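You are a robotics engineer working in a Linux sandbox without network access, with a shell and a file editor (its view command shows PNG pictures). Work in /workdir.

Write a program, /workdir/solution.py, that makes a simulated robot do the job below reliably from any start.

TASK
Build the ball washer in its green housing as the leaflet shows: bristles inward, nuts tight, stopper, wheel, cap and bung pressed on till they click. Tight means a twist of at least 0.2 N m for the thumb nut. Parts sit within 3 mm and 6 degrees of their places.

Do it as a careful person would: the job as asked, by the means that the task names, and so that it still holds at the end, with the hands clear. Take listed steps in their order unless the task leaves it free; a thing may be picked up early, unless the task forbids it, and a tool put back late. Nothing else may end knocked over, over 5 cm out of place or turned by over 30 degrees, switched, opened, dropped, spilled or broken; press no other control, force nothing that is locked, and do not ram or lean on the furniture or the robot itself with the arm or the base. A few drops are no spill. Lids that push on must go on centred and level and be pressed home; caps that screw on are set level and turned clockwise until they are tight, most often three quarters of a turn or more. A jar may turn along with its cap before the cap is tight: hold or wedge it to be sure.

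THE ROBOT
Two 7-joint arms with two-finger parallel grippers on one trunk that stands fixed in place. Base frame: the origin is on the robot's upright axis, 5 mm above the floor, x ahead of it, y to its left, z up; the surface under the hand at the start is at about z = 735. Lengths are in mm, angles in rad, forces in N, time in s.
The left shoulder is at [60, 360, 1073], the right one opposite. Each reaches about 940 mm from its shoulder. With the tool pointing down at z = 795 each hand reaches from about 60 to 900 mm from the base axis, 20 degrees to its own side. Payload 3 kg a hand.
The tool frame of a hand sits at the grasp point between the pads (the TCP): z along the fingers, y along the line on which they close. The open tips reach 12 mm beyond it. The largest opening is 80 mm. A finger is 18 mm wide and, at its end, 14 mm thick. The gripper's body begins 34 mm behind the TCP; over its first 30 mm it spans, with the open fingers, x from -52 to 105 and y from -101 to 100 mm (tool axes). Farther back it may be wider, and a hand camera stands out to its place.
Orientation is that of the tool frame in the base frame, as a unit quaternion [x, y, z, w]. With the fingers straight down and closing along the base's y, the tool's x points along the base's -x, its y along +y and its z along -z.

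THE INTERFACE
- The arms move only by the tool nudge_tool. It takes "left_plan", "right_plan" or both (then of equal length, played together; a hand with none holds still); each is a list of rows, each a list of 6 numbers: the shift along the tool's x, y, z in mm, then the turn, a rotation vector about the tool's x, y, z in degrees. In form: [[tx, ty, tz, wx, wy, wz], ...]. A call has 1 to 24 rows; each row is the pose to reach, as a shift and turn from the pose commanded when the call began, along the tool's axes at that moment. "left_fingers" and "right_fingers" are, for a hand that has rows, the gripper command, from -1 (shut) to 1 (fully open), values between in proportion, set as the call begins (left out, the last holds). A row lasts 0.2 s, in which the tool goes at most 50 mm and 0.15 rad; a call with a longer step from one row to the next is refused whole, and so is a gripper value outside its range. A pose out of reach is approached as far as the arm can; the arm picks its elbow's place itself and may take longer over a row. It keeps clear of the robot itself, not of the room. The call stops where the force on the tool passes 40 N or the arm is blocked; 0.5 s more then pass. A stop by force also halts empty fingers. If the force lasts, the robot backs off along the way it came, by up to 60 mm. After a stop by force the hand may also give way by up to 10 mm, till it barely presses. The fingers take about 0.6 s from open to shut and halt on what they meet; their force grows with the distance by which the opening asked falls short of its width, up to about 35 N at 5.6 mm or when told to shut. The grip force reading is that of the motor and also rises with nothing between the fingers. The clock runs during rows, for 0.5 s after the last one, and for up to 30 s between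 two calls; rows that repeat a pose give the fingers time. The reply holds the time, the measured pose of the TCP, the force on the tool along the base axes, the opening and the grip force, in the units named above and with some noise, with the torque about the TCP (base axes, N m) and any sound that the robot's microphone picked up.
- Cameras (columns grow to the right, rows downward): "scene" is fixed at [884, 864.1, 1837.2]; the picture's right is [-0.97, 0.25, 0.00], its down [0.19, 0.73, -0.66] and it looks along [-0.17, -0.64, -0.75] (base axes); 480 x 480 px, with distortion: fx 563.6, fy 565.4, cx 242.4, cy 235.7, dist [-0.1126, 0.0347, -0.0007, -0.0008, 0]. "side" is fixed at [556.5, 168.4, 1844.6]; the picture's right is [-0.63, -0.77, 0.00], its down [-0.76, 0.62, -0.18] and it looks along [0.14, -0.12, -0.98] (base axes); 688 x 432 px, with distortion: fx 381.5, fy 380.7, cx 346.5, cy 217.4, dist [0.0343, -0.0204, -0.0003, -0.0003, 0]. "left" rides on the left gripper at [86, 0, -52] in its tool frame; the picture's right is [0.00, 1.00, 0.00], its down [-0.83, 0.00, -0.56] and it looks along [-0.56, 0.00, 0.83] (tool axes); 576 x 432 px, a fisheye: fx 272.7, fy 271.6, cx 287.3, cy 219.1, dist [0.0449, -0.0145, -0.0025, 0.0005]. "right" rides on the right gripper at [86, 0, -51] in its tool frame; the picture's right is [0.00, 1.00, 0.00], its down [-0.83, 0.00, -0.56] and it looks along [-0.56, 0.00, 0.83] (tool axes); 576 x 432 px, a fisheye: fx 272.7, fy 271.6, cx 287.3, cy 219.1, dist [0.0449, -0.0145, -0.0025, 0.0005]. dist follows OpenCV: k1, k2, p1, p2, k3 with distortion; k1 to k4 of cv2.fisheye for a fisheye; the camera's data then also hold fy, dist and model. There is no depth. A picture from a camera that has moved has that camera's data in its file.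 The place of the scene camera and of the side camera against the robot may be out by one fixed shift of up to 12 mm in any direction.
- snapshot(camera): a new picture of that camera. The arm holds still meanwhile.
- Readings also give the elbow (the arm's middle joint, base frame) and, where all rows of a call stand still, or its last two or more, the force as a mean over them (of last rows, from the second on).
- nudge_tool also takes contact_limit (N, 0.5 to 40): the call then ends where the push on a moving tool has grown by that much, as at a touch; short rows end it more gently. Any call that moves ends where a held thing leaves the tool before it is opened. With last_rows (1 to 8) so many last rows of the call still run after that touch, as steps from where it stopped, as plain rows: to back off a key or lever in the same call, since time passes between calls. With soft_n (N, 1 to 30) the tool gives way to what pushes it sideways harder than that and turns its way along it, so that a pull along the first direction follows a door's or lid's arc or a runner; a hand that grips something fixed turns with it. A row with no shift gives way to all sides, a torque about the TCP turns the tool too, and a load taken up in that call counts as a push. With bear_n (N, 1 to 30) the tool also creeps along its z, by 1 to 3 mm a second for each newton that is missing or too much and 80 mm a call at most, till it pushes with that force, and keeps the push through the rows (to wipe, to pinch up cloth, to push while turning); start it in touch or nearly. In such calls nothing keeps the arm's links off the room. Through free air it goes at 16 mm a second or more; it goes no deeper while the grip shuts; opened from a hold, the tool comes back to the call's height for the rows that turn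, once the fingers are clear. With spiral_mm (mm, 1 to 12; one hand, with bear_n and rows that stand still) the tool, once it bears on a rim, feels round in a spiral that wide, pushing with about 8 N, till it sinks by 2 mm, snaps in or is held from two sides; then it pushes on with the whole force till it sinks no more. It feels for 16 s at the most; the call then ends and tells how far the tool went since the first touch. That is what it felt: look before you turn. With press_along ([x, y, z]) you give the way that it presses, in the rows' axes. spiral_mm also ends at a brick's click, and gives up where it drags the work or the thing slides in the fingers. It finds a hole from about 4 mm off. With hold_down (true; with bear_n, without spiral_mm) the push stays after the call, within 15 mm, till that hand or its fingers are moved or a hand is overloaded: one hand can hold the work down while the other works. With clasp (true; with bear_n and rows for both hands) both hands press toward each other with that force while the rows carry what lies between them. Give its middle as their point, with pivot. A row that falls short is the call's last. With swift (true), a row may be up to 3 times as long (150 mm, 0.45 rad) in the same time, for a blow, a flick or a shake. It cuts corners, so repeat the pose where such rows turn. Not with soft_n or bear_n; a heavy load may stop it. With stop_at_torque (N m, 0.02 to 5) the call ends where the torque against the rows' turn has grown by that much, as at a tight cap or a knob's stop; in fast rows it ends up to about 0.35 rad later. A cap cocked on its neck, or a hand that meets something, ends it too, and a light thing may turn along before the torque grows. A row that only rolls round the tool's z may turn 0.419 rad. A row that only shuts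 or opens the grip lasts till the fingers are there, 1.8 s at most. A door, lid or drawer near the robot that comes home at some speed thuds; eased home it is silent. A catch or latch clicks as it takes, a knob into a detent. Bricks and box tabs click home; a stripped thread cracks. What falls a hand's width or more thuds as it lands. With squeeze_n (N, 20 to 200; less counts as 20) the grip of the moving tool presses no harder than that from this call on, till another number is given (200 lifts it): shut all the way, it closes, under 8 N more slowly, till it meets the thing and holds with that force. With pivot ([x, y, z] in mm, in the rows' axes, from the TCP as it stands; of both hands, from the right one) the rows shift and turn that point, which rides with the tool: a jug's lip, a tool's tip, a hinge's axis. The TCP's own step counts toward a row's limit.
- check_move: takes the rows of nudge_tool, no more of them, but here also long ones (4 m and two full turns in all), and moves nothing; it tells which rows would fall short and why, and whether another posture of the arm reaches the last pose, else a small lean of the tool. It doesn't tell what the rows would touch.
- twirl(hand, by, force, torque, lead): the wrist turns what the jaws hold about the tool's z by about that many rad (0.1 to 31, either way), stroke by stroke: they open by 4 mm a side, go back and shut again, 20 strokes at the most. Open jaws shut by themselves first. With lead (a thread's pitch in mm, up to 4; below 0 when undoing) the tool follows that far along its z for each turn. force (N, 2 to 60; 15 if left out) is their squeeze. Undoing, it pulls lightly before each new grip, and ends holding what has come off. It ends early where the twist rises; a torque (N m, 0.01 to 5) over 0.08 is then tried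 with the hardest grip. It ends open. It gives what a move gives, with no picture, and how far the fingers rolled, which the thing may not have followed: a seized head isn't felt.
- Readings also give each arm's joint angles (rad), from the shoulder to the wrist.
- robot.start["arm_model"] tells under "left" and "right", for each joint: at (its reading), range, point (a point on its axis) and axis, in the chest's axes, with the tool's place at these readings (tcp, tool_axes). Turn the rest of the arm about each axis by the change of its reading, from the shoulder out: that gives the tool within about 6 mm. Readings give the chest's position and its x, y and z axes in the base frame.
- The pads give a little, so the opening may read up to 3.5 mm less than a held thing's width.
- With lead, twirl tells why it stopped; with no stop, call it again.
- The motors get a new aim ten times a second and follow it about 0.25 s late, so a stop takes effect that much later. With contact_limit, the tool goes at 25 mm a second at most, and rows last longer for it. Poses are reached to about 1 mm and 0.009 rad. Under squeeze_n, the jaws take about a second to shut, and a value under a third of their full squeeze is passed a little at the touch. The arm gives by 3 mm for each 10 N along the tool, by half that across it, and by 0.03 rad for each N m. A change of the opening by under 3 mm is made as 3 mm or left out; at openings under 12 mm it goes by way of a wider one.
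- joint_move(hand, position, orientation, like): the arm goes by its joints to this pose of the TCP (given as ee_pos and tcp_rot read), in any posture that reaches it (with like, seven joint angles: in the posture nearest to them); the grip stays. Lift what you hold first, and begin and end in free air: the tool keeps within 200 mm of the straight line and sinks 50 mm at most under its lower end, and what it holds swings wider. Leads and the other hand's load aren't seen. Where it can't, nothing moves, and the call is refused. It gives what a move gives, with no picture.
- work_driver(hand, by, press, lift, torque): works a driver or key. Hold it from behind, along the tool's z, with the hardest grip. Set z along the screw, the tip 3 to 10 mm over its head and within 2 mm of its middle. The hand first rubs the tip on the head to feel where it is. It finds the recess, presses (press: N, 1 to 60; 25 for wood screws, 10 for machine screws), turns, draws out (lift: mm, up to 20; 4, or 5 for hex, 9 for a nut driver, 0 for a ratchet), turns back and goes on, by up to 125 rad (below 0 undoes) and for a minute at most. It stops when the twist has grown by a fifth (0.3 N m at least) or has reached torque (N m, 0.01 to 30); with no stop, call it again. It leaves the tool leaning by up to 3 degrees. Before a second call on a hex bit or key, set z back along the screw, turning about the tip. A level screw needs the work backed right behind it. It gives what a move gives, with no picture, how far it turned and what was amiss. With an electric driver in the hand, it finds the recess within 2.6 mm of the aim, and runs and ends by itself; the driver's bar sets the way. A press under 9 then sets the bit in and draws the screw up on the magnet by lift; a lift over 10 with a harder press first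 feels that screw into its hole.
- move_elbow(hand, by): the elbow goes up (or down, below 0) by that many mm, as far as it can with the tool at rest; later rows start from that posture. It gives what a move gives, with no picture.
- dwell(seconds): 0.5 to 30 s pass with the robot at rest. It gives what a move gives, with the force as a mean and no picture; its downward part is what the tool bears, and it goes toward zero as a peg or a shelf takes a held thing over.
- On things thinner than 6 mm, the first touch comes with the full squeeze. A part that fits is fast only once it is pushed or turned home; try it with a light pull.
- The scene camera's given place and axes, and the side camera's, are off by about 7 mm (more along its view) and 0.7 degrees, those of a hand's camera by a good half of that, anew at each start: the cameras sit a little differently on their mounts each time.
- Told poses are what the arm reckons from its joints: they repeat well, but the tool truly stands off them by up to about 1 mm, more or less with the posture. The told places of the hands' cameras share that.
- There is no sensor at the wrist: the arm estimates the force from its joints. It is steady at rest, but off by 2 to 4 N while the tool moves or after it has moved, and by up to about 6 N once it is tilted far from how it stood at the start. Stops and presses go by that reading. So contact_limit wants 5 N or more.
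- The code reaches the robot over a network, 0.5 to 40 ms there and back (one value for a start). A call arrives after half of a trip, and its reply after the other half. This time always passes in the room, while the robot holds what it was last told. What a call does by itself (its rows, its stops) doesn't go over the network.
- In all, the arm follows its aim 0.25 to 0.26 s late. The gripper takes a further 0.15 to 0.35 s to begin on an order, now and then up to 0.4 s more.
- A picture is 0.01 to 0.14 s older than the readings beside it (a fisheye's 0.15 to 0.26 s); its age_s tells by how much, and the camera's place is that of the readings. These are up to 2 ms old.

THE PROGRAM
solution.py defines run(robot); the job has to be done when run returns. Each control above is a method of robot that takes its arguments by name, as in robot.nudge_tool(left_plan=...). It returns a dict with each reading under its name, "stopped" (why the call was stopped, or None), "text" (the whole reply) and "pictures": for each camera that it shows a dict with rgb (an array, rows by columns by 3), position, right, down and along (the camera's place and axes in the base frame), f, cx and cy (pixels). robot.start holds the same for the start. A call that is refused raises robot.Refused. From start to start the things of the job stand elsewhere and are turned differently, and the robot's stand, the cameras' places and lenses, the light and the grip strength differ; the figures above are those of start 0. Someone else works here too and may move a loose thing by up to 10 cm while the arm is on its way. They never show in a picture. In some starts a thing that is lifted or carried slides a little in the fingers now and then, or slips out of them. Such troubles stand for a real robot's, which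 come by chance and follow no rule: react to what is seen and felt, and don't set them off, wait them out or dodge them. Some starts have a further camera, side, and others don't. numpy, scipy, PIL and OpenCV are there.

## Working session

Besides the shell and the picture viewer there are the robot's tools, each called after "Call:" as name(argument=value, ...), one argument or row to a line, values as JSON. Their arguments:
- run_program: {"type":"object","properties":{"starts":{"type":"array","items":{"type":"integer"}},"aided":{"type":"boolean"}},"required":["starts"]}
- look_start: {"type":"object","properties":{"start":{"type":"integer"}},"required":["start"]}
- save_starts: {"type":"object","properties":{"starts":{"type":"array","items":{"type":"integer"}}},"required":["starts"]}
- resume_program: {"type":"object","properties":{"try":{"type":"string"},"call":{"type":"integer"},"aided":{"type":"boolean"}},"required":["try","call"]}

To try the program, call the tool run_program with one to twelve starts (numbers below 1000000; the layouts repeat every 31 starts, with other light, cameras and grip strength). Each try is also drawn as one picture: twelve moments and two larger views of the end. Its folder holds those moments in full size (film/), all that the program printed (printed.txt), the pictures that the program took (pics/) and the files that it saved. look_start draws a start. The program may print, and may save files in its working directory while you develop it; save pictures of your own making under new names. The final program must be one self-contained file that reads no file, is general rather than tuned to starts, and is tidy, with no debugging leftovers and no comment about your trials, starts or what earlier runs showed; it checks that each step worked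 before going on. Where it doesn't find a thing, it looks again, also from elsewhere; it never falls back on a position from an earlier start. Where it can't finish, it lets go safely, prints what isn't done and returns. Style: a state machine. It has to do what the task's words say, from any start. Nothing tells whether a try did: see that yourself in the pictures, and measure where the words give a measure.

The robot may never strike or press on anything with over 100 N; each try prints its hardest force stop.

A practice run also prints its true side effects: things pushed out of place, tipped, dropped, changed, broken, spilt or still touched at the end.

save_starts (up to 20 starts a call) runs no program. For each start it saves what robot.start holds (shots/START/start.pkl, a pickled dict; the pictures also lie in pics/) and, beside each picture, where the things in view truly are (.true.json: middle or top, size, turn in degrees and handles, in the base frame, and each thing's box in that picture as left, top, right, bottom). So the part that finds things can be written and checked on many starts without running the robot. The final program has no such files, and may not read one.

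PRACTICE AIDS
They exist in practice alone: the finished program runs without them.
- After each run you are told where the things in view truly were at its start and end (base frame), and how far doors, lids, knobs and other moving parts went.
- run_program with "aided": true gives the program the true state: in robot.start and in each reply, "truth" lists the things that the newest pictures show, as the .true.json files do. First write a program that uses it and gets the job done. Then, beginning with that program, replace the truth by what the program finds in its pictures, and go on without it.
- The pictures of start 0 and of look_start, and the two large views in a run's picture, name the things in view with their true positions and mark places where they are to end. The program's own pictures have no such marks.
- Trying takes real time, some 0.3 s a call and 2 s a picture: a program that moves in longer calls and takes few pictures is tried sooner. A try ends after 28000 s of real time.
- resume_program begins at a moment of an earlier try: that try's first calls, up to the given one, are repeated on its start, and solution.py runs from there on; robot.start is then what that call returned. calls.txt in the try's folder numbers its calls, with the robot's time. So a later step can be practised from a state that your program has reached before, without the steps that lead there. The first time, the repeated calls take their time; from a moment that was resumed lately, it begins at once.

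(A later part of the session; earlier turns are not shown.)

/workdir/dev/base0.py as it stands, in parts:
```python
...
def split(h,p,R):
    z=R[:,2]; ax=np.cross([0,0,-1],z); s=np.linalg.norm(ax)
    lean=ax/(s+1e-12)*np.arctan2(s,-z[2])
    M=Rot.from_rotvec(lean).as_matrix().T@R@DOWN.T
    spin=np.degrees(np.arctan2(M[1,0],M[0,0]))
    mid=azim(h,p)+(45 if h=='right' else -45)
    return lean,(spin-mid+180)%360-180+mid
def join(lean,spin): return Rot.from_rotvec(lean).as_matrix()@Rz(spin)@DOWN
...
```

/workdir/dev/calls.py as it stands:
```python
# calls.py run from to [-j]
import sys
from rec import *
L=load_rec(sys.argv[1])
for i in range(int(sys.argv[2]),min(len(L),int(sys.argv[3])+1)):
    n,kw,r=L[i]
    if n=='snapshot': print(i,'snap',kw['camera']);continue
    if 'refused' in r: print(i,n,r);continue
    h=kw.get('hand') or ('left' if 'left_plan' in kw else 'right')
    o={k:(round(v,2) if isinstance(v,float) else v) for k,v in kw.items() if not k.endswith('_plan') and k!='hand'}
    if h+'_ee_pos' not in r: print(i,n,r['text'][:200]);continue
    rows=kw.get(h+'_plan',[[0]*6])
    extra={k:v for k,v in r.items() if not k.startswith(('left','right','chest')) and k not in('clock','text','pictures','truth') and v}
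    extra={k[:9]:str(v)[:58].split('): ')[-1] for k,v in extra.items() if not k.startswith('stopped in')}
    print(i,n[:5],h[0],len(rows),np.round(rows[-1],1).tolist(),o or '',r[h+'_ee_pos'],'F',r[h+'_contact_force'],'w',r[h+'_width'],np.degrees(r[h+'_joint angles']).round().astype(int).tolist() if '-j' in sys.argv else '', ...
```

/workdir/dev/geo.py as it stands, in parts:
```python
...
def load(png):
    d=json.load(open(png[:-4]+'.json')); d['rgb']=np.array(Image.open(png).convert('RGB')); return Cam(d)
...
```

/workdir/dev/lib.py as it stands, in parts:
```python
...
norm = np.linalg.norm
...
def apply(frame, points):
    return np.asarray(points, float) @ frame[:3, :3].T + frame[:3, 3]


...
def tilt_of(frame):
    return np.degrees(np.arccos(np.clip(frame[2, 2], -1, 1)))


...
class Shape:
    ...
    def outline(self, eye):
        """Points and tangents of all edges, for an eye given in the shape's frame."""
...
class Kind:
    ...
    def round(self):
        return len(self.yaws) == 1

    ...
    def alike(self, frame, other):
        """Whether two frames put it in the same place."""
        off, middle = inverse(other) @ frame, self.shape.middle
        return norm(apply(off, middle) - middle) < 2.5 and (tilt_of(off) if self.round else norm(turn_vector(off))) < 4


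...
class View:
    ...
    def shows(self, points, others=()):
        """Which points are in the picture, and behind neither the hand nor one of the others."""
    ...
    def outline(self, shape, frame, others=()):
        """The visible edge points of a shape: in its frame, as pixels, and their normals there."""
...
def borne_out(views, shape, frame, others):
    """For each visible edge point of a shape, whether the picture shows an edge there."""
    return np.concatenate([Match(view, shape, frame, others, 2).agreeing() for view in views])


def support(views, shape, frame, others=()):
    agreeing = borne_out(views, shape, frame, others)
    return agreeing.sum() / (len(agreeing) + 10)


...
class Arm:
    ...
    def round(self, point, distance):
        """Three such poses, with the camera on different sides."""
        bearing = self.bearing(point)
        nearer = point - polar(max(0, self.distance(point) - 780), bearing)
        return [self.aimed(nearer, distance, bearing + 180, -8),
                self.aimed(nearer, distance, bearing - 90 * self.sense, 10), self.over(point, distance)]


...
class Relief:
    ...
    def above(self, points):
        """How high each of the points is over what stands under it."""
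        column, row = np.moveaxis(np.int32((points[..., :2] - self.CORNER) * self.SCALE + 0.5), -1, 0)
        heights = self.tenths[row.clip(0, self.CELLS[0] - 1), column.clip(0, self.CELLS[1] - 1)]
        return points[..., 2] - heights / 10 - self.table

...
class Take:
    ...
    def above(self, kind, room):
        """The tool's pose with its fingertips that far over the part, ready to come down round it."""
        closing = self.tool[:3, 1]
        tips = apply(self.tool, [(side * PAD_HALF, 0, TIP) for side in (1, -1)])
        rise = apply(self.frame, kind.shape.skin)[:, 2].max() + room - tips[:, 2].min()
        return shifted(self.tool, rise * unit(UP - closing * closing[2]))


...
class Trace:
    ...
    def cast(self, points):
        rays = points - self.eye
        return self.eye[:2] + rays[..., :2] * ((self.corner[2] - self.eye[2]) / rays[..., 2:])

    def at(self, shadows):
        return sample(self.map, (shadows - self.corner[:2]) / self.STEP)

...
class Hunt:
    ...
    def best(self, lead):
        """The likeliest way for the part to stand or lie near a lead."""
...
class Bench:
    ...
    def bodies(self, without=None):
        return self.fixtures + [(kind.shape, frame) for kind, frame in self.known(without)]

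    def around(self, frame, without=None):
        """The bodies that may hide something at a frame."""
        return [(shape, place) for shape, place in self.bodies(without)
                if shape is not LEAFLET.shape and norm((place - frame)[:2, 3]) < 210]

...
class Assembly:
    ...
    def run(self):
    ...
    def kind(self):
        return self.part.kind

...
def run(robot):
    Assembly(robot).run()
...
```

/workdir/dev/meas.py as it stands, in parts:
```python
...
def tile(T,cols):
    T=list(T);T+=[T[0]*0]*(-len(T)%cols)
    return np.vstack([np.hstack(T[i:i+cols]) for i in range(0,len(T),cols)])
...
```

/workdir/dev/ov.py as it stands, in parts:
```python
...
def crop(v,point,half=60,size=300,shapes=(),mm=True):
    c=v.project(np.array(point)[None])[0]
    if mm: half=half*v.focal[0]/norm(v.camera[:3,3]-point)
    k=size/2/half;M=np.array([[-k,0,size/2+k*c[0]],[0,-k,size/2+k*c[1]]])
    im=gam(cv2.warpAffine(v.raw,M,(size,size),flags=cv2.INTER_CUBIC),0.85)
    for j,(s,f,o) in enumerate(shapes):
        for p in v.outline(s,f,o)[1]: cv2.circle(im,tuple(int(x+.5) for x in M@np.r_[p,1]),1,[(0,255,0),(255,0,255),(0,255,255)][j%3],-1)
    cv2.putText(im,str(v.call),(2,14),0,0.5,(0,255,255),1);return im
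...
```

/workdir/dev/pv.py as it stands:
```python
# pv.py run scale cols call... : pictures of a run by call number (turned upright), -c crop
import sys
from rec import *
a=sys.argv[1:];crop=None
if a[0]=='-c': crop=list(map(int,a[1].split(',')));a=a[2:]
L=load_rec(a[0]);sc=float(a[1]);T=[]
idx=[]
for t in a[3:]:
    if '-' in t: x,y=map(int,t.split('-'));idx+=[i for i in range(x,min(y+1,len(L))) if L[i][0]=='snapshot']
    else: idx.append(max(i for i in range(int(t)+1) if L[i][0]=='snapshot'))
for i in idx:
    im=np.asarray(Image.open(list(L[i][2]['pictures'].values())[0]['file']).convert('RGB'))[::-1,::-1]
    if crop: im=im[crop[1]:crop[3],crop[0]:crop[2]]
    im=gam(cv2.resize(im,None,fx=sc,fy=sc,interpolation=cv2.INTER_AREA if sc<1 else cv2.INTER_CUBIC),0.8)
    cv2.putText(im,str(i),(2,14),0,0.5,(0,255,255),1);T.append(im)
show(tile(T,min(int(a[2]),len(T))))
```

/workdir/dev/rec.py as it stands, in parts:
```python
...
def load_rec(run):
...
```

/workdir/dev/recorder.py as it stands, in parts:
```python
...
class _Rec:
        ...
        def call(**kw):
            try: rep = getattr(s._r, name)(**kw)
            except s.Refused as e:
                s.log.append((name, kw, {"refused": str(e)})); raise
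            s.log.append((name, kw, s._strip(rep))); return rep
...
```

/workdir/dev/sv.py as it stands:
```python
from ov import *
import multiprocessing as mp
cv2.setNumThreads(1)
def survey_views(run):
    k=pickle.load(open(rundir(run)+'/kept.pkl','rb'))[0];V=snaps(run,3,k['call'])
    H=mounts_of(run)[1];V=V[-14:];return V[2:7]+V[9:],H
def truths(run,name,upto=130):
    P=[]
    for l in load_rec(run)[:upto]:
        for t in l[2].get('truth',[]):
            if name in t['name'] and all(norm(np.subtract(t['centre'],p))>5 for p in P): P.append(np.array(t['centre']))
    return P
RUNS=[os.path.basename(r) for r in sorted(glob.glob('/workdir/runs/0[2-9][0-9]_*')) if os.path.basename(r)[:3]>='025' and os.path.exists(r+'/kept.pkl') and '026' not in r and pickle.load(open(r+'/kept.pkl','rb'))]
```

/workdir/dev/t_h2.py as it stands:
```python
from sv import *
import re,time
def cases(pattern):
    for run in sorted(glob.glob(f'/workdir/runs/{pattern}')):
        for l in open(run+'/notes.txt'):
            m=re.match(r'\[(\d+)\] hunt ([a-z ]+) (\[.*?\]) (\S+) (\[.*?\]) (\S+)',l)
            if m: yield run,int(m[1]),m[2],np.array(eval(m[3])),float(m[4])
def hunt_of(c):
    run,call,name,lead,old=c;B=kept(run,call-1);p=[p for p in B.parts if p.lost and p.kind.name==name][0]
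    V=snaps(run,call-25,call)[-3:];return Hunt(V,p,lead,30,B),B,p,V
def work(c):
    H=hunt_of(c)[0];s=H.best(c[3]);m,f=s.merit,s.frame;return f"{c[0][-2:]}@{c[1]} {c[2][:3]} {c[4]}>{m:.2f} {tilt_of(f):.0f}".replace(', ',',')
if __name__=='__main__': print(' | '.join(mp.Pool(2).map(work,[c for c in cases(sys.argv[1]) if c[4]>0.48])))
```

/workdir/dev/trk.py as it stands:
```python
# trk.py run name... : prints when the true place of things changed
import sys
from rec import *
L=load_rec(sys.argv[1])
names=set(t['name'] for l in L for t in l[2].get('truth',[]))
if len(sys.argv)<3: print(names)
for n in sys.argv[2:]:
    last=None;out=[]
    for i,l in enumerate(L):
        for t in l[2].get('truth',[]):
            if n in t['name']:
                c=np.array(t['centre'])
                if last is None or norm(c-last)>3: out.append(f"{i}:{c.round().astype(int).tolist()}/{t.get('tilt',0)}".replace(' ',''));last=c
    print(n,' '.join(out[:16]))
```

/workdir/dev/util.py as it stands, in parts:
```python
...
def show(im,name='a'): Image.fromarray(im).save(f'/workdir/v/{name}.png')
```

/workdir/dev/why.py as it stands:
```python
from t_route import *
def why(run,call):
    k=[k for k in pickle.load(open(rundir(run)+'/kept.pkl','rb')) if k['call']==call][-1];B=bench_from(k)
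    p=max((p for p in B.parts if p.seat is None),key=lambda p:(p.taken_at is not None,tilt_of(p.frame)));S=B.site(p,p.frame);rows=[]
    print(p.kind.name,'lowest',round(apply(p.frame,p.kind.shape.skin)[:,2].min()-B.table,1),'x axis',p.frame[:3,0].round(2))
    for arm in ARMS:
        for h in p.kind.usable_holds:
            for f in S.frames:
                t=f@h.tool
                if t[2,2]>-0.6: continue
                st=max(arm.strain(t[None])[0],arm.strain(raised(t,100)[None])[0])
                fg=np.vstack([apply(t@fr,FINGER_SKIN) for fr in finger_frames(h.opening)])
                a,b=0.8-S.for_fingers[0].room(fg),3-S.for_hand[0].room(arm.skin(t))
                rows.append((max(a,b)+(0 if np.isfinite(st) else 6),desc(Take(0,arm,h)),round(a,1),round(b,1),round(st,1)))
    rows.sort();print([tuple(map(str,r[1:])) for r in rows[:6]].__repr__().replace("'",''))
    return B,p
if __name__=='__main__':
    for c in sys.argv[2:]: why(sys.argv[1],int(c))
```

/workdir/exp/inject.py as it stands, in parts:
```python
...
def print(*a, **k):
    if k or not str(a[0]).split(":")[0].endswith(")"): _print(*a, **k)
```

View /workdir/v/a.png

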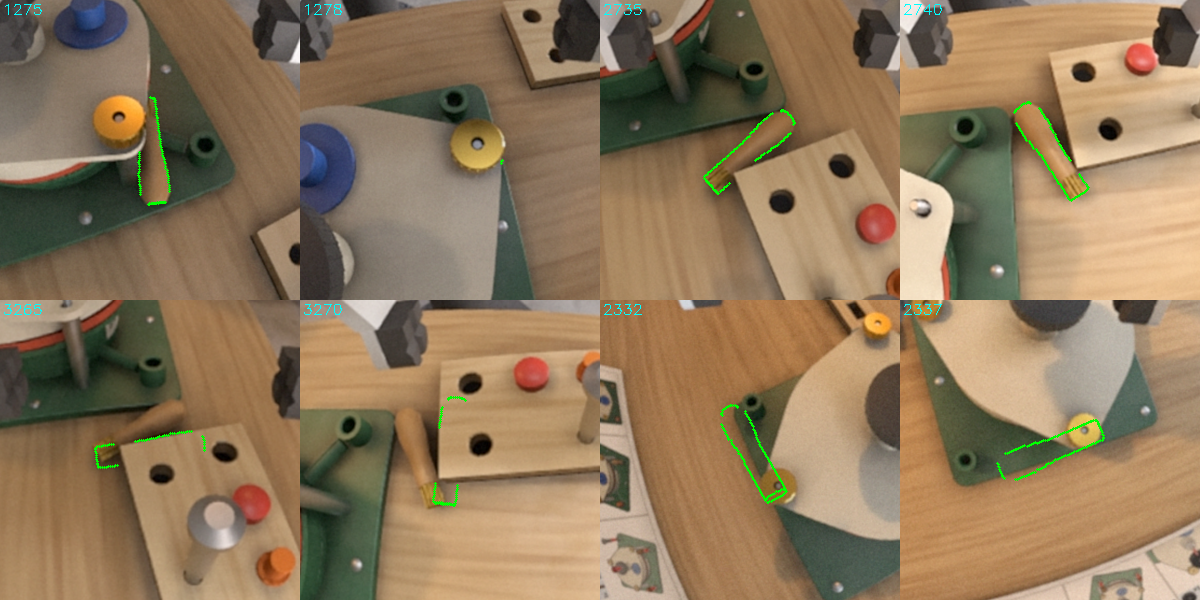

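```bash
cd /workdir/dev && python why.py 034_start111 1278; python why.py 034_start117 2740; python why.py 034_start112 1400 1478 2944 2>&1 | tail -8 | cut -c1-300;  python calls.py 034_start111 1279 1286; python calls.py 034_start111 1354 1357; grep -h "==" ../runs/034_start11[237]/notes.txt | grep -E "bear|towel" | cut -c1-70 | tr '\n' ' '
```

```text
groove brush lowest 10.7 x axis [0.25 0.18 0.95]
[(r15.8@24/135, 56.3, 54.8, 2.7), (r15.8@24/135, 59.8, 54.2, 2.9), (r15.8@26/120, 60.1, 32.8, 2.3), (r15.8@26/120, 60.1, 39.0, 2.2), (l15.8@24/135, 56.3, 54.8, inf), (r15.8@26/120, 63.5, 31.9, 1.2)]
groove brush lowest -1.6 x axis [-0.37  0.84 -0.41]
[(l15.8@34/60, 25.1, 27.4, 1.3), (l15.8@34/60, 25.1, 27.4, 1.4), (r15.8@34/60, 25.1, 27.4, 0.8), (r15.8@34/60, 25.1, 27.4, 0.8), (r20.8@70/48, 27.9, 29.1, 0.9), (r20.8@70/48, 24.4, 30.3, 0.7)]
Traceback (most recent call last):
  File "/workdir/dev/why.py", line 18, in <module>
    for c in sys.argv[2:]: why(sys.argv[1],int(c))
                           ~~~^^^^^^^^^^^^^^^^^^^^
  File "/workdir/dev/why.py", line 3, in why
    k=[k for k in pickle.load(open(rundir(run)+'/kept.pkl','rb')) if k['call']==call][-1];B=bench_from(k)
      ~~~~~~~~~~~~~~~~~~~~~~~~~~~~~~~~~~~~~~~~~~~~~~~~~~~~~~~~~~~~~~~~~~~~~~~~~~~~~~~^^^^
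IndexError: list index out of range
1279 nudge l 7 [-16.0, -20.8, 35.6, -4.8, 1.6, 13.9] {'left_fingers': -1.0} [665.8, 184.0, 863.7] F [1.6, -1.3, 3.0] w 0.0   
1280 nudge l 5 [-20.9, -0.6, 59.1, 0.3, 0.3, 0.1]  [666.4, 183.9, 801.2] F [-0.7, -1.1, 2.3] w 0.0   
1281 nudge l 3 [-0.4, -0.1, 0.0, -0.0, -0.1, 0.0]  [666.4, 183.9, 801.3] F [-0.7, -1.1, 2.3] w 0.0   
1282 nudge l 3 [-0.5, -0.1, 0.1, -0.0, -0.1, 0.0]  [666.5, 184.9, 800.5] F [0.6, -2.2, 1.5] w 0.0   
1283 nudge l 12 [-9.2, 0.8, 24.8, -0.0, -0.1, 0.0] {'contact_limit': 6} [665.8, 183.7, 781.8] F [0.2, -1.6, 2.7] w 0.0   {'stopped': 'the force on the tool chang'}
1284 nudge l 24 [-66.8, 0.0, -24.4, 0.0, 0.0, 0.0] {'bear_n': 6, 'press_along': [-0.34364498853557174, -0.0019550498457749643, 0.9390975985670963]} [600.3, 210.6, 762.4] F [2.9, -0.3, 1.9] w 0.0   
1285 nudge l 4 [-8.3, 0.0, -3.1, 0.0, -0.0, 0.0] {'bear_n': 6, 'press_along': [-0.34364498853557174, -0.0019550498457749643, 0.9390975985670963]} [591.6, 214.5, 758.8] F [2.8, -1.8, 2.2] w 0.0   
1286 nudge l 7 [13.7, 0.1, -37.6, 0.0, 0.0, 0.0]  [591.5, 213.8, 798.6] F [0.8, 0.0, 2.0] w 0.0   
1354 snap left
1355 nudge l 10 [-12.6, -28.6, 35.3, -15.0, 11.5, 34.2] {'left_fingers': -1.0} [669.6, 191.9, 864.4] F [1.9, -1.1, 1.2] w 0.0   
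1356 move_ l 1 [0, 0, 0, 0, 0, 0] {'by': 30.19} [669.6, 192.1, 864.2] F [2.0, -0.9, 1.4] w 0.0   
1357 nudge l 5 [-31.9, 0.5, 54.5, -0.2, -0.2, -0.0]  [669.7, 191.7, 845.0] F [0.1, -0.5, 3.3] w 10.1   {'stopped': 'the force on the tool passed', 'stops so ': '1, the hardest at 75 N'}
[1122] == bearing bush [0.0, 0.0] l27.4@32/15 1.7 [1397] == bearing bush [0.0, 0.0]  100.0 [1477] == bearing bush [0.0, 0.0]  100.0 [1806] == bearing bush [0.0, 0.0]  100.0 [2083] == bearing bush [0.0, 0.0] l17.6@4/135>r27.4@33/25 11.0 [2860] == towel post [91.8, -99.9] l13.6@78/20 1.7 [2946] == towel post [91.8, -99.9]  100.0 [2983] == towel post [91.8, -99.9]  100.0 [2986] == towel post [91.8, -99.9]  100.0 [2989] == towel post [91.8, -99.9]  100.0 [2992] == towel post [91.8, -99.9]  100.0 [1041] == bearing bush [0.0, 0.0] l27.4@30/0 1.2 [1374] == bearing bush [0.0, 0.0] r17.6@3/165>l27.4@31/8 18.9 [1828] == bearing bush [0.0, 0.0]  100.0 [1831] == bearing bush [0.0, 0.0]  100.0 [1834] == bearing bush [0.0, 0.0]  100.0 [1837] == bearing bush [0.0, 0.0]  100.0 [2110] == towel post [91.8, -99.9] l13.6@79/30 4.0 [2625] == towel post [91.8, -99.9]  100.0 [2698] == towel post [91.8, -99.9] l9.6@16/90>r13.6@79/25 16.6 [1984] == bearing bush [0.0, 0.0] r27.4@30/0 1.1 [2503] == bearing bush [0.0, 0.0]  100.0 [2546] == bearing bush [0.0, 0.0] l17.6@3/180>r27.4@30/0 11.0 [3280] == towel post [91.8, -99.9] r13.6@79/25 2.5 [3799] == towel post [91.8, -99.9]  100.0 [3802] == towel post [91.8, -99.9]  100.0 [3805] == towel post [91.8, -99.9]  100.0 [3808] == towel post [91.8, -99.9]  100.0 [3811] == towel post [91.8, -99.9]  100.0 
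```

```bash
cd /workdir/dev && grep -hE "hunt (bear|towel)" ../runs/034_start11[123567]/notes.txt | awk '{ if ($8+0>0.52) print $1,$3,$5,$6,$7,$8,$12 }' | tr '\n' ';'; cat > hv.py <<'E'
# hv.py half nviews run@call... : views of each hunt with the frame that was found
from t_h2 import *
half=float(sys.argv[1]);n=int(sys.argv[2])
def one(a):
    r,c=a.split('@');r=r.replace('/','_start')
    c=[x for x in cases(r) if x[1]<=int(c)][-1];H,B,p,V=hunt_of(c);s=H.best(c[3]);m=apply(s.frame,p.kind.shape.middle)
    print(a,c[1],round(s.merit,2),s.edges,m.round(),round(tilt_of(s.frame)),[round(float(support([v],p.kind.shape,s.frame,B.around(s.frame))),2) for v in V])
    return [crop(v,m,half,220,[(p.kind.shape,s.frame,B.around(s.frame))]) for v in V[-n:]]
T=sum(mp.Pool(2).map(one,sys.argv[3:]),[])
show(tile(T,min(len(T),6)))
E
```

```text
[1088] bearing [585.0, 169.7, 750.9] 0.75 178.36;[1176] bearing [652.2, 280.1, 761.7] 0.63 179.74;[1397] bearing [723.3, -127.8, 782.2] 0.54 105.09;[1434] bearing [654.0, 292.5, 761.8] 0.61 175.88;[1477] bearing [654.4, 255.1, 762.7] 0.75 178.73;[1518] bearing [656.6, 298.0, 761.7] 0.66 176.96;[1848] bearing [671.9, 329.4, 761.9] 0.64 176.7;[2946] towel [897.3, 66.4, 776.8] 0.85 59.52;[2983] towel [1027.9, -36.5, 759.8] 0.75 83.06;[1094] bearing [762.7, 60.2, 830.5] 0.53 174.94;[1457] bearing [759.5, 58.2, 831.4] 0.53 0.0;[1689] bearing [890.4, 50.4, 755.5] 0.58 91.19;[2164] towel [811.4, 53.2, 840.7] 0.66 91.9;[2256] towel [535.5, -47.7, 758.8] 0.55 85.42;[2354] towel [786.9, 32.5, 854.9] 0.54 93.22;[2698] towel [833.9, 86.0, 833.4] 0.77 87.4;[1661] bearing [617.1, 30.3, 773.7] 0.67 90.31;[1354] bearing [646.4, 94.9, 770.2] 0.6 78.64;[2413] towel [690.9, 181.0, 790.4] 0.79 3.51;[2473] towel [725.4, -22.9, 829.4] 0.91 89.82;[2522] towel [725.5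, -22.7, 829.1] 1.08 90.57;[2586] towel [732.6, -21.8, 829.4] 0.9 90.19;[2666] towel [750.8, -256.9, 744.2] 0.74 85.97;[2150] bearing [745.0, -42.9, 832.9] 0.6 173.76;[2171] bearing [657.8, 146.2, 776.1] 0.61 79.12;[2268] bearing [688.3, 115.2, 754.4] 0.6 74.87;[2546] bearing [661.7, 111.0, 756.1] 0.76 179.43;[3381] towel [865.6, -102.9, 828.2] 0.68 74.31;[3395] towel [997.5, 62.0, 784.4] 0.55 89.8;[3499] towel [901.6, -428.6, 751.9] 0.61 89.74;[3515] towel [857.6, -129.4, 773.5] 0.6 75.13;[3572] towel [613.3, -43.0, 745.1] 0.66 95.37;[3754] towel [991.8, 528.7, 764.6] 0.54 83.87;[3783] towel [703.4, 564.1, 767.2] 0.58 91.27;
```

```bash
cd /workdir/dev && python hv.py 32 3 034/111@1088 034/112@1176 034/113@1094 034/115@1661 034/116@1354 034/117@2171 034/117@2268 034/117@2546; python trk.py 034_start113 bush; python trk.py 034_start117 bush;  python trk.py 034_start112 bush
```

```text
034/111@1088 1088 0.75 367 [585. 169. 750.] 178 [0.71, 0.71, 0.54]
034/113@1094 1094 0.53 85 [762.  60. 832.] 175 [0.3, 0.56, 0.6]
034/117@2171 2171 0.57 218 [690. 112. 754.] 81 [0.45, 0.52, 0.67]
034/117@2546 2546 0.76 368 [662. 111. 756.] 179 [0.62, 0.73, 0.65]
034/112@1176 1176 0.63 310 [652. 279. 762.] 180 [0.55, 0.63, 0.36]
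034/115@1661 1661 0.67 284 [596.  54. 764.] 91 [0.65, 0.55, 0.55]
034/116@1354 1354 0.64 257 [644. 141. 766.] 77 [0.52, 0.64, 0.49]
034/117@2268 2268 0.63 241 [689. 113. 754.] 77 [0.58, 0.42, 0.79]
bush 0:[584,225,760]/0 1058:[584,225,785]/1 1060:[670,141,914]/1 1061:[556,37,754]/80 1062:[294,47,125]/148
bush 0:[624,155,762]/0 892:[624,155,787]/1 894:[690,-127,867]/1 899:[691,-126,850]/1 903:[692,-125,846]/0 906:[688,-129,845]/1 908:[688,-129,852]/1 909:[690,-127,867]/0 914:[691,-125,849]/0 918:[691,-126,845]/0 922:[688,-129,845]/1 924:[688,-129,852]/1 925:[690,-126,868]/0 930:[690,-125,849]/0 934:[690,-126,845]/0 937:[688,-129,845]/1
bush 0:[563,304,767]/0 1142:[563,304,792]/0 1144:[630,250,919]/5 1145:[652,281,763]/178 1406:[654,292,762]/180 1484:[655,305,765]/164 1812:[658,298,762]/180 1813:[672,329,762]/180 2099:[671,329,785]/178 2101:[631,175,985]/66 2102:[613,125,996]/60 2135:[692,152,958]/65 2136:[749,154,919]/1 2140:[749,155,902]/0 2144:[750,154,898]/1 2147:[749,155,848]/1
```

View /workdir/v/a.png

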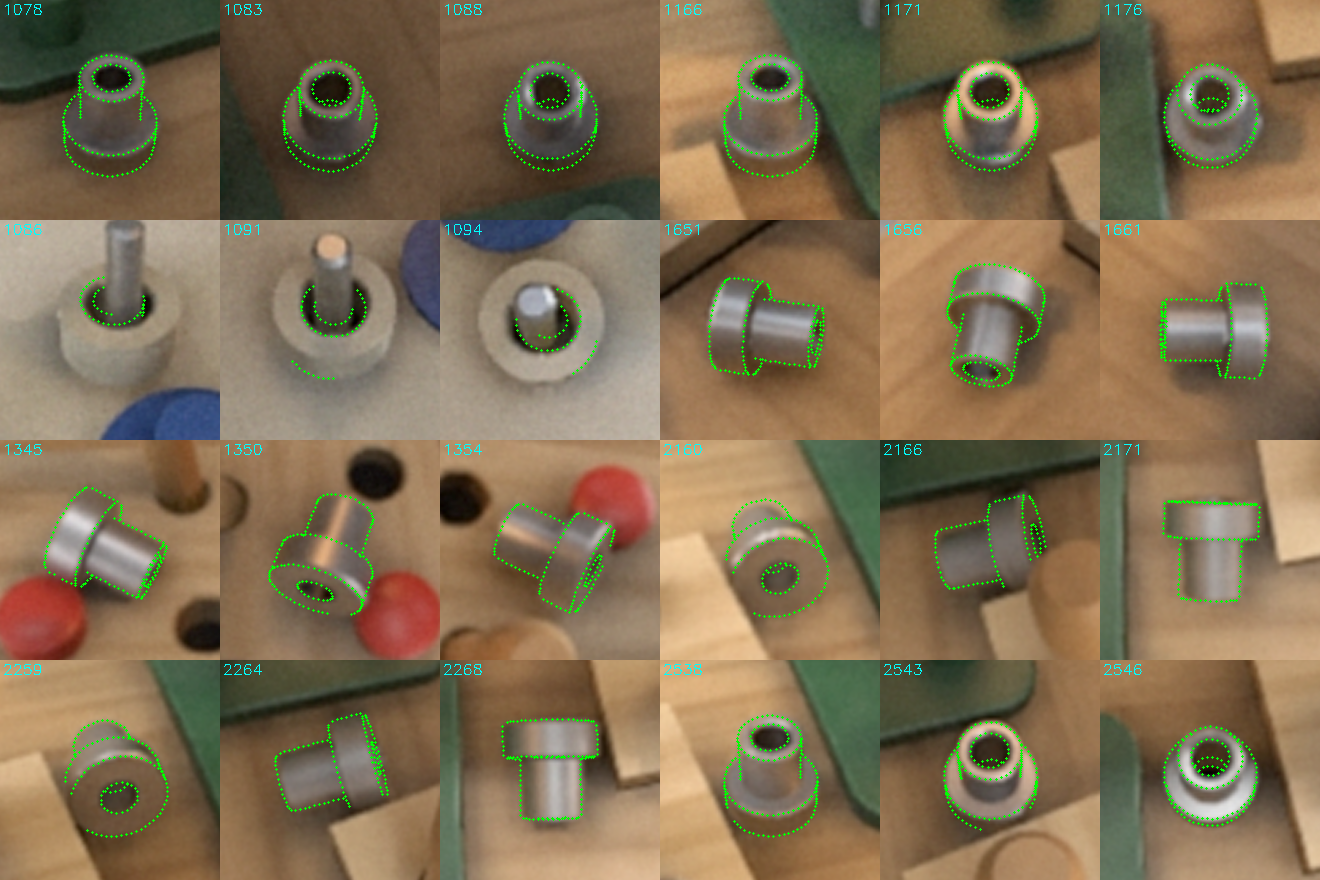

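```bash
cd /workdir/dev && cat > t_lab.py <<'E'
# labelled hunts: recomputes the best sighting of each logged hunt and says whether it is true
from t_h2 import *
def truth_near(run,call,name):
    L=load_rec(run);P=[]
    for l in L[max(0,call-12):call+1][::-1]:
        P=[t for t in l[2].get('truth',[]) if name in t['name']]
        if P: break
    return P
def work(c):
    H,B,p,V=hunt_of(c);s=H.best(c[3]);m=apply(s.frame,p.kind.shape.middle)
    d=min([norm(t['centre']-m) for t in truth_near(*c[:3])],default=999)
    return c,s.frame,s.merit,s.edges,d
if __name__=='__main__':
    C=[c for c in cases(sys.argv[1]) if c[4]>=float(sys.argv[2]) and c[2] not in('stopper','wheel','cover','seal ring','cap')]
    print(len(C),flush=True);pickle.dump(mp.Pool(2).map(work,C,chunksize=4),open(sys.argv[3],'wb'))
E
nohup python t_lab.py '03[34]_*' 0.43 /tmp/lab.pkl > /tmp/lab.log 2>&1 &
sleep 570; cat /tmp/lab.log; ls /tmp/lab.pkl
```

```text
209ls: cannot access '/tmp/lab.pkl': No such file or directory
```

```bash
cd /workdir/dev && while [ ! -f /tmp/lab.pkl ]; do sleep 5; done; cat > t_x.py <<'E'
from t_h2 import *
R=pickle.load(open('/tmp/lab.pkl','rb'))
def mute(v,bodies,rad=2):
    mask=np.ones(v.slopes.shape[:2],np.float32)
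    for i,(s,f) in enumerate(bodies):
        if len(s.edges)==0: continue
        _,px,n=v.outline(s,f,bodies[:i]+bodies[i+1:])
        t=n[:,::-1]*(2.5,-2.5)
        cv2.polylines(mask,list(np.int32(np.stack([px-t,px+t],1)*16)),False,0,rad,shift=4)
    v.slopes=v.slopes*mask[...,None]
def work(r):
    c,f,m,e,d=r;H,B,p,V=hunt_of(c);k=p.kind;o=B.around(f)
    g=H.relief.above(apply(f,k.shape.skin));s0=support(V,k.shape,f,o);vis=len(borne_out(V,k.shape,f,o))/len(borne_out(V,k.shape,f,()))
    cloud=apply(f,H.points[H.coloured]+k.shape.middle)
    col=np.concatenate([t.at(t.cast(cloud))[v.shows(cloud,o)] for v,t in zip(V,H.traces)]).sum()/len(cloud)/3
    for v in V: mute(v,o,3)
    return dict(id=f"{c[0][-3:]}@{c[1]}",k=c[2][:5],true=d<9 or (c[2]=='bung' and m>0.62),m=m,e=e,s0=s0,s1=support(V,k.shape,f,o),vis=vis,deep=(g<-4).mean(),hover=g.min(),col=col,haunt=any(k.alike(f,h) for h in H.haunts),tilt=tilt_of(f))
X=mp.Pool(2).map(work,R);pickle.dump(X,open('/tmp/feat.pkl','wb'))
def line(x): return f"{x['id']} {x['k']} m{x['m']:.2f} e{x['e']} s{x['s0']:.2f}>{x['s1']:.2f} v{x['vis']:.1f} d{x['deep']:.1f} h{x['hover']:.0f} c{x['col']:.1f}{'H'*x['haunt']}".replace('0.','.')
print('TRUE',sum(x['true'] for x in X));print(' | '.join(line(x) for x in sorted(X,key=lambda x:x['m']) if x['true'] and x['m']<0.8))
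print('FALSE',sum(not x['true'] for x in X));print(' | '.join(line(x) for x in sorted(X,key=lambda x:-x['m']) if not x['true'] and x['m']>0.48))
E
python t_x.py
```

```text
TRUE 102
115@1139 beari m.43 e171 s.36>.36 v1.0 d.1 h-6 c.2 | t52@711 soft  m.51 e269 s.42>.42 v1.0 d.0 h-3 c.3 | t52@567 soft  m.52 e285 s.44>.41 v1.0 d.0 h1 c.4 | t52@654 soft  m.54 e299 s.46>.46 v1.0 d.0 h3 c.4 | 115@1561 beari m.55 e187 s.44>.44 v1.0 d.0 h-1 c.3 | t52@403 soft  m.55 e313 s.47>.45 v1.0 d.0 h1 c.3 | 117@2171 beari m.57 e218 s.58>.58 v.9 d.0 h-1 c-.0 | t52@883 soft  m.58 e331 s.51>.51 v1.0 d.0 h3 c.4 | 117@3499 towel m.59 e224 s.46>.46 v1.0 d.1 h-7 c.2 | 117@2268 beari m.63 e241 s.63>.63 v.9 d.0 h-4 c-.0 | 112@1176 beari m.63 e310 s.54>.44 v1.0 d.0 h-0 c.1 | t54@1926 towel m.63 e246 s.51>.51 v1.0 d.0 h-2 c.3 | 111@1518 bung m.63 e139 s.52>.52 v.7 d.3 h-16 c.3 | 116@1354 beari m.64 e257 s.58>.55 v1.0 d.0 h-3 c.2 | 112@1848 beari m.66 e275 s.58>.59 v.9 d.0 h-1 c.1 | t41@1582 groov m.67 e267 s.68>.55 v1.0 d.0 h0 c-.3 | t52@581 soft  m.67 e302 s.58>.54 v1.0 d.0 h5 c.3 | t52@896 soft  m.67 e290 s.54>.50 v1.0 d.0 h2 c.4 | 115@1661 beari m.67 e284 s.60>.60 v1.0 d.0 h0 c.3 | 117@2904 groov m.67 e229 s.62>.58 v.9 d.0 h-1 c-.0 | t41@1620 groov m.68 e279 s.71>.59 v1.0 d.0 h1 c-.3 | t41@1542 groov m.68 e277 s.70>.59 v1.0 d.0 h1 c-.3 | 117@3184 groov m.68 e238 s.62>.59 v.9 d.0 h-1 c-.0 | 117@2776 groov m.69 e238 s.65>.62 v.9 d.0 h-16 c-.1 | t54@926 thumb m.69 e276 s.62>.43 v1.0 d.0 h5 c.3 | 117@2966 groov m.70 e227 s.62>.56 v.9 d.0 h-2 c.1 | 111@1399 groov m.70 e148 s.65>.60 v.6 d.4 h-84 c.1 | t54@1885 towel m.71 e181 s.62>.62 v.6 d.3 h-14 c.2 | 117@2950 groov m.71 e229 s.61>.54 v.9 d.0 h-2 c.1 | 112@2983 towel m.72 e278 s.55>.55 v1.0 d.0 h-0 c.5 | 117@2870 groov m.72 e238 s.64>.60 v.9 d.0 h-15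 c-.1 | 117@2834 groov m.72 e214 s.61>.55 v.9 d.0 h-13 c.2 | 117@2740 groov m.75 e233 s.62>.59 v.9 d.0 h-15 c.1 | t36@847 thumb m.75 e321 s.72>.53 v1.0 d.0 h7 c.2 | t41@1463 groov m.75 e251 s.76>.77 v.8 d.0 h2 c-.2 | 116@2666 towel m.76 e316 s.60>.60 v1.0 d.0 h-1 c.4 | t54@1655 beari m.76 e285 s.68>.67 v1.0 d.0 h1 c.2 | t36@770 thumb m.77 e298 s.63>.63 v1.0 d.0 h-1 c.4 | t31@143 floor m.78 e319 s.72>.72 v1.0 d.0 h-2 c.5 | t41@1500 groov m.78 e274 s.81>.82 v.9 d.0 h2 c-.3 | 116@2413 towel m.79 e309 s.79>.77 v.8 d.1 h-14 c-.2 | t43@624 rotor m.79 e283 s.55>.55 v1.0 d.0 h-1 c.6
FALSE 107
t54@1086 thumb m.99 e228 s.73>.52 v.9 d.0 h2 c.3H | t54@846 thumb m.82 e310 s.69>.69 v1.0 d.0 h-1 c.4 | 113@2164 towel m.80 e235 s.72>.67 v.6 d.2 h-58 c.2 | 113@2036 groov m.79 e313 s.72>.72 v1.0 d.0 h-1 c-.0 | 112@1477 beari m.78 e312 s.59>.59 v.9 d.0 h-19 c.4 | 113@2698 towel m.76 e279 s.63>.61 v.9 d.1 h-56 c.3 | 117@2546 beari m.76 e368 s.69>.68 v1.0 d.0 h-0 c.1 | t54@1006 thumb m.75 e302 s.66>.49 v1.0 d.0 h5 c.3 | 111@1088 beari m.75 e367 s.68>.62 v1.0 d.0 h-0 c.2 | 113@2354 towel m.68 e183 s.60>.56 v.6 d.2 h-62 c.1 | t41@1717 towel m.66 e233 s.47>.47 v1.0 d.0 h-5 c.5 | 117@3381 towel m.66 e160 s.45>.21 v.7 d.0 h0 c.4 | 113@2479 towel m.65 e142 s.58>.57 v.5 d.3 h-67 c.1 | 117@3572 towel m.64 e132 s.43>.45 v.6 d.4 h-22 c.3 | 112@1518 beari m.63 e296 s.61>.60 v.9 d.0 h-1 c.0 | t54@2068 towel m.63 e258 s.50>.50 v1.0 d.2 h-9 c.2 | 112@1434 beari m.61 e264 s.52>.52 v.9 d.0 h-8 c.1 | 117@2150 beari m.60 e91 s.62>.32 v.3 d.8 h-44 c-.0 | 117@3515 towel m.58 e113 s.36>.20 v.7 d.2 h-19 c.3 | 113@2256 towel m.55 e189 s.37>.37 v1.0 d.0 h3 c.3 | t41@1733 towel m.55 e206 s.41>.41 v1.0 d.0 h-0 c.3 | 117@3395 towel m.55 e196 s.39>.39 v1.0 d.3 h-45 c.3 | t54@1967 towel m.54 e229 s.43>.43 v1.0 d.3 h-10 c.2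 | t52@319 soft  m.54 e232 s.43>.42 v.9 d.0 h-5 c.4 | 113@1094 beari m.53 e85 s.56>.26 v.3 d.8 h-44 c-.0 | 113@1457 beari m.53 e66 s.41>.14 v.2 d.6 h-54 c-.0 | 117@3615 towel m.53 e149 s.45>.45 v.7 d.2 h-9 c.1 | 112@1397 beari m.52 e133 s.36>.36 v.8 d.2 h-9 c.3 | 116@1373 beari m.52 e193 s.43>.43 v1.0 d.4 h-38 c.2 | 113@2273 towel m.52 e151 s.47>.17 v.6 d.0 h-1 c-.0 | 117@3718 towel m.52 e198 s.40>.40 v1.0 d.5 h-40 c.2 | 115@1290 beari m.52 e181 s.41>.41 v1.0 d.1 h-21 c.1 | 115@2079 groov m.52 e108 s.48>.12 v.5 d.4 h-11 c-.1 | 116@1486 beari m.52 e202 s.44>.44 v1.0 d.2 h-27 c.2 | t41@1433 groov m.51 e111 s.43>.43 v.7 d.3 h-11 c.1 | 115@1701 beari m.51 e177 s.35>.35 v1.0 d.2 h-15 c.3 | 117@2289 beari m.51 e160 s.35>.35 v1.0 d.2 h-24 c.2 | 117@3783 towel m.51 e207 s.42>.42 v1.0 d.3 h-14 c-.0 | 113@2509 towel m.51 e202 s.41>.41 v1.0 d.0 h49 c-.0 | t54@2224 towel m.50 e187 s.35>.35 v1.0 d.6 h-43 c.2 | 117@3799 towel m.49 e180 s.37>.37 v1.0 d.4 h-14 c.0 | 117@3079 groov m.48 e81 s.36>.09 v.6 d.1 h-10 c.2 | 115@2234 groov m.48 e93 s.46>.43 v.5 d.4 h-16 c-.1 | 113@2580 towel m.48 e182 s.34>.34 v1.0 d.0 h-3 c.2 | 112@1773 beari m.48 e129 s.32>.32 v.9 d.1 h-7 c.3
```

```bash
cd /workdir/dev && cat > t_x.py <<'E'
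import glob,re,numpy as np,collections
D=collections.defaultdict(list)
for f in sorted(glob.glob('/workdir/runs/03[234]_*/notes.txt')):
    k=None
    for l in open(f):
        m=re.match(r'\[(\d+)\] == (\w+)',l)
        if m: k=m[2]
        m=re.match(r'\[(\d+)\] held \[.*?\] \[.*?\] (\S+) (\S+)',l)
        if m: D[k].append((max(float(m[2]),float(m[3])),f.split('/')[-2][1:].replace('_start','/')+'@'+m[1]))
for k,v in D.items():
    v.sort();s=[x[0] for x in v];print(k,len(v),np.quantile(s,[.1,.5]).round(2),*[f"{a}:{b}" for a,b in v[:7] if a<0.5])
E
python t_x.py; grep -A12 "INJECTED" ../runs/034_start112/notes.txt | tail -12 | cut -c1-110; python pv.py -c 150,0,426,260 034_start112 1.0 4 2878 2885 2888 2900
```

```text
floor 81 [0.63 0.74]
stiff 228 [0.63 0.79] 0.36:33/61@328 0.42:33/31@200 0.46:33/54@249 0.47:33/31@202 0.49:32/40@147 0.49:33/31@217
soft 224 [0.55 0.74] 0.39:33/36@399 0.39:34/110@360 0.4:33/37@333 0.43:34/114@271 0.46:34/115@329 0.46:34/116@257 0.47:33/54@371
seal 91 [0.53 0.71] 0.34:33/34@459 0.36:33/34@463 0.43:33/34@454 0.44:34/112@370 0.48:32/38@389 0.49:32/38@384 0.49:32/39@356
rotor 89 [0.57 0.66] 0.36:33/54@564 0.37:33/35@459 0.43:33/35@447 0.45:34/112@468 0.49:33/35@462
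cover 75 [0.71 0.78]
thumb 233 [0.45 0.58] 0.26:33/36@790 0.27:33/36@793 0.28:33/36@795 0.35:32/40@446 0.35:33/54@1031 0.4:33/54@1180 0.41:32/40@450
stopper 112 [0.46 0.58] 0.35:34/117@1729 0.36:34/117@1745 0.39:34/117@1764 0.4:33/50@1125 0.4:34/117@1760 0.41:34/117@1733 0.42:34/117@1726
bearing 57 [0.55 0.7 ] 0.4:34/116@1572 0.44:34/112@2100
wheel 58 [0.46 0.57] 0.38:34/112@2231 0.39:34/112@2227 0.43:33/54@1760 0.44:32/39@1117 0.44:34/115@1980 0.46:32/39@1124 0.46:33/54@1770
groove 34 [0.55 0.62] 0.35:34/113@2059 0.47:33/52@1841
towel 57 [0.26 0.65] 0.14:33/41@1657 0.16:34/117@3309 0.19:34/112@2887 0.22:33/41@1661 0.22:34/112@2891 0.22:34/117@3313 0.29:34/116@2683
cap 34 [0.52 0.62] 0.38:34/114@1408 0.49:34/114@1417
bung 59 [0.4  0.49] 0.27:34/111@1688 0.3:33/54@2646 0.36:34/115@3829 0.37:34/116@3130 0.39:34/111@1710 0.4:33/54@2741 0.4:34/110@1556
[2887] held [0.0, 0.2, 0.0] [-0.3, 0.0, -0.3] 0.14 0.19 [-4.6, 0.0, 12.8] -0.0
[2887] goal [0.1, -0.6, -0.2] 0.67
[2891] held [0.0, 0.2, 0.0] [-0.1, -0.0, -0.1] 0.18 0.22 [-4.6, -0.0, 12.9] -0.01
[2891] goal [-0.1, 0.1, 0.0] 0.64
[2895] insert 0.0 -5.55 [-2.7, 0.4, 3.5]
[2899] verify [0.5, 0.0, 8.4] 0.11 0.13
[2913] verify [0.0, 0.5, 9.3] 1.13 0.13
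[2913] TROUBLE VERIFY it doesn't sit in its place []
[2946] hunt towel post [897.3, 66.4, 776.8] 0.85 [940.3, 62.8, 751.5] 59.52
[2946] == towel post [91.8, -99.9]  100.0
[2949] draw [-30.6, -73.9, 0.0]
[2952] TROUBLE DRAW_FREE it lay too awkwardly to be picked up []
```

View /workdir/v/a.png

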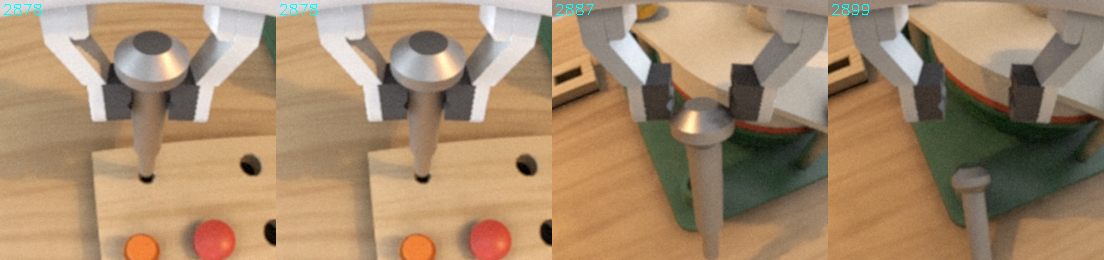

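```bash
cd /workdir/dev && awk -F'[][]' '$2>1660' ../runs/034_start111/notes.txt | cut -c1-130 | sed 's/, /,/g' | tr '\n' ' '; echo; awk -F'[][]' '$2>1495 && $2<1680' ../runs/034_start117/notes.txt | grep -v held | cut -c1-100 | sed 's/, /,/g' | tr '\n' ' '; echo; grep -hE "noclick|press" ../runs/034*/notes.txt | tr '\n' ' '; awk -F'[][]' '$2>2520 && $2<2640' ../runs/034_start116/notes.txt | cut -c1-170 | sed 's/, /,/g' | tr '\n' ' '; python pv.py 034_start111 0.55 4 1688 1755 1771 1785
```

```text
[1669] == bung [-101.8,92.0] l22.8@3/135>r15.6@28/8 13.5 [1680] seen [0.2,-0.1,0.0] 0.38 1.0 [1686] width 20.7 22.8 0 1.68 [1688] held [0.0,-0.1,0.0] [0.0,0.0,-0.0] 0.13 0.27 [0.0,-0.2,-4.2] 0.0 [1705] meet [-1.0,4.5,7.9] [-44.1,0.7,-0.7] [0.41,0.26,0.67,0.27] [1710] held [0.1,-0.6,0.4] [0.2,-0.0,-0.0] 0.39 0.33 [0.7,-0.4,0.2] -0.02 [1710] replan l22.8@3/178>r15.6@30/25 8.7 [1728] meet [1.0,0.7,0.2] [-0.1,0.9,-0.0] [0.68,0.32,0.63,0.33] [1739] passed [-0.3,0.0,0.6] [-0.0,-0.5,-0.0] [1740] held [-0.1,-0.1,-0.3] [-0.0,-0.0,-0.0] 0.54 0.57 [-0.8,-0.0,0.0] -0.01 [1751] held [0.0,-0.0,0.0] [0.0,0.0,0.0] 0.46 0.47 [0.2,-0.0,-0.1] 0.02 [1751] goal [0.1,-0.6,-0.2] 0.71 [1755] held [0.0,0.1,-0.0] [0.0,0.0,0.0] 0.52 0.52 [0.2,0.0,-0.2] 0.04 [1755] goal [-0.4,0.5,0.2] 0.63 [1759] insert 0.0 7.37 [4.0,0.1,-1.1] [1760] push -1.14 [-3.0,-9.4,22.9] True [1764] verify [0.5,0.0,5.2] 0.54 0.82 [1785] verify [0.0,0.0,3.8] 0.41 0.68 [1785] TROUBLE VERIFY it doesn't sit in its place ['stops so far: 2,the hardest at 75 N'] [1816] hunt bung [631.2,175.0,773.7] 1.09 [631.3,174.9,759.4] 0.0 [1816] == bung [-101.8,92.0] l15.6@29/15 1.4 [1825] seen [0.2,-0.6,0.0] 0.44 1.0 [1831] width 15.0 15.6 0 0.0 [1833] held [0.2,-0.0,0.9] [0.0,-0.0,-0.0] 0.42 0.53 [0.2,-0.0,0.9] -0.01 [1838] held [0.0,0.0,0.0] [-0.0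,-0.0,0.0] 0.51 0.51 [0.0,0.0,0.0] -0.0 [1838] goal [0.8,-1.0,0.3] 0.59 [1842] held [-0.0,-0.0,-0.0] [-0.0,-0.0,0.0] 0.48 0.5 [-0.1,-0.0,-0.1] -0.01 [1842] goal [0.1,0.1,0.1] 0.6 [1846] insert 0.0 8.3 [0.7,-0.7,4.2] [1847] spiral 4.7 [-0.8,-0.1,11.2] [1848] push 1.0 [-8.2,0.8,26.1] True [1852] verify [-0.5,0.0,2.2] 0.49 0.57 
[1501] hunt stopper [744.2,-336.1,754.8] 1.18 [744.1,-336.1,742.3] 0.0 [1501] == stopper [-50.0,0.0] r22@24/0 0.0 [1510] seen [-0.1,0.0,-0.0] 0.72 1.0 [1516] width 20.9 22 0 0.0 [1523] goal [0.9,-0.3,0.4] 0.46 [1525] goal [-0.1,0.3,-0.3] 0.46 [1529] insert 0.0 5.81 [-2.1,0.0,0.2] [1530] spiral 5.13 [-2.7,-0.2,7.9] [1535] goal [0.6,-0.1,0.4] 0.49 [1539] goal [-0.0,-0.2,-0.1] 0.46 [1543] insert 0.0 6.83 [-1.8,-0.8,0.6] [1544] spiral 5.15 [-2.0,-0.6,6.4] [1549] goal [0.4,-0.1,0.5] 0.52 [1553] goal [0.3,-0.2,-0.1] 0.46 [1557] insert 0.0 5.48 [1.6,2.0,0.0] [1558] spiral 4.51 [-0.8,-0.0,6.6] [1560] TROUBLE INSERT it doesn't go in [] [1601] hunt stopper [745.1,-336.6,754.8] 1.38 [744.9,-336.6,742.5] 0.0 [1601] == stopper [-50.0,0.0] r22@24/0 0.0 [1608] seen [-0.0,0.4,-0.0] 0.73 1.0 [1614] width 20.9 22 0 0.0 [1621] goal [0.9,-0.7,0.5] 0.47 [1623] goal [-0.3,0.5,-0.2] 0.44 [1627] insert 0.0 5.24 [1.3,2.0,-2.3] [1628] spiral 4.95 [-3.1,1.2,5.6] [1633] goal [0.8,-0.1,0.4] 0.47 [1637] goal [-0.1,-0.1,-0.1] 0.45 [1639] insert 0.0 4.95 [-0.9,-1.3,0.4] [1640] spiral 4.56 [-0.8,-0.6,6.9] [1647] goal [0.3,0.0,0.5] 0.52 [1651] goal [0.2,-0.3,-0.2] 0.47 [1653] insert 0.0 5.0 [0.6,1.3,0.3] [1654] spiral 4.31 [-1.6,0.4,6.8] [1655] push 0.61 [-23.9,-0.4,26.5] True [1659] verify [0.4,0.6,4.1] 0.73 0.67 [1674] verify [0.7,0.8,3.6] 0.67 0.81 [1674] TROUBLE VERIFY it doesn't sit in its place [] 
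[2522] hunt towel post [725.5,-22.7,829.1] 1.08 [774.5,-13.1,829.8] 90.57 [2522] == towel post [91.8,-99.9] r13.6@79/48 13.5 [2531] seen [1.6,0.4,0.0] 0.37 0.38 [2537] width 13.3 13.6 0 1.59 [2539] held [-0.0,0.2,-0.4] [0.0,0.0,0.1] 0.4 0.39 [-0.3,0.2,-0.4] -0.0 [2542] TROUBLE CARRY the right arm was stopped on its way [] [2586] hunt towel post [732.6,-21.8,829.4] 0.9 [781.4,-12.4,829.7] 90.19 [2586] == towel post [91.8,-99.9] r13.6@79/48 13.3 [2596] seen [1.4,0.1,0.1] 0.37 0.42 [2600] width 15.0 13.6 0 1.18 [2602] held [-0.0,-0.2,-0.5] [-0.0,0.0,-0.1] 0.37 0.37 [-0.5,-0.0,-0.5] -0.0 [2607] held [1.2,0.0,-0.8] [-0.0,-0.0,0.0] 0.4 0.51 [1.2,0.0,-0.8] -0.02 [2607] goal [0.5,-0.4,0.0] 0.74 [2611] held [0.0,0.0,0.1] [-0.0,0.0,-0.0] 0.49 0.5 [0.3,0.0,-0.1] -0.0 [2611] goal [-0.1,0.0,0.0] 0.78 [2614] insert 0.0 27.22 [-1.0,-1.1,-2.6] [2615] spiral -2.96 [-0.8,-0.2,3.7] [2619] verify [0.0,0.5,-3.4] 0.1 0.18 [2635] verify [-0.0,0.5,-4.1] 0.67 0.11 [2635] TROUBLE VERIFY it doesn't sit in its place [] 
```

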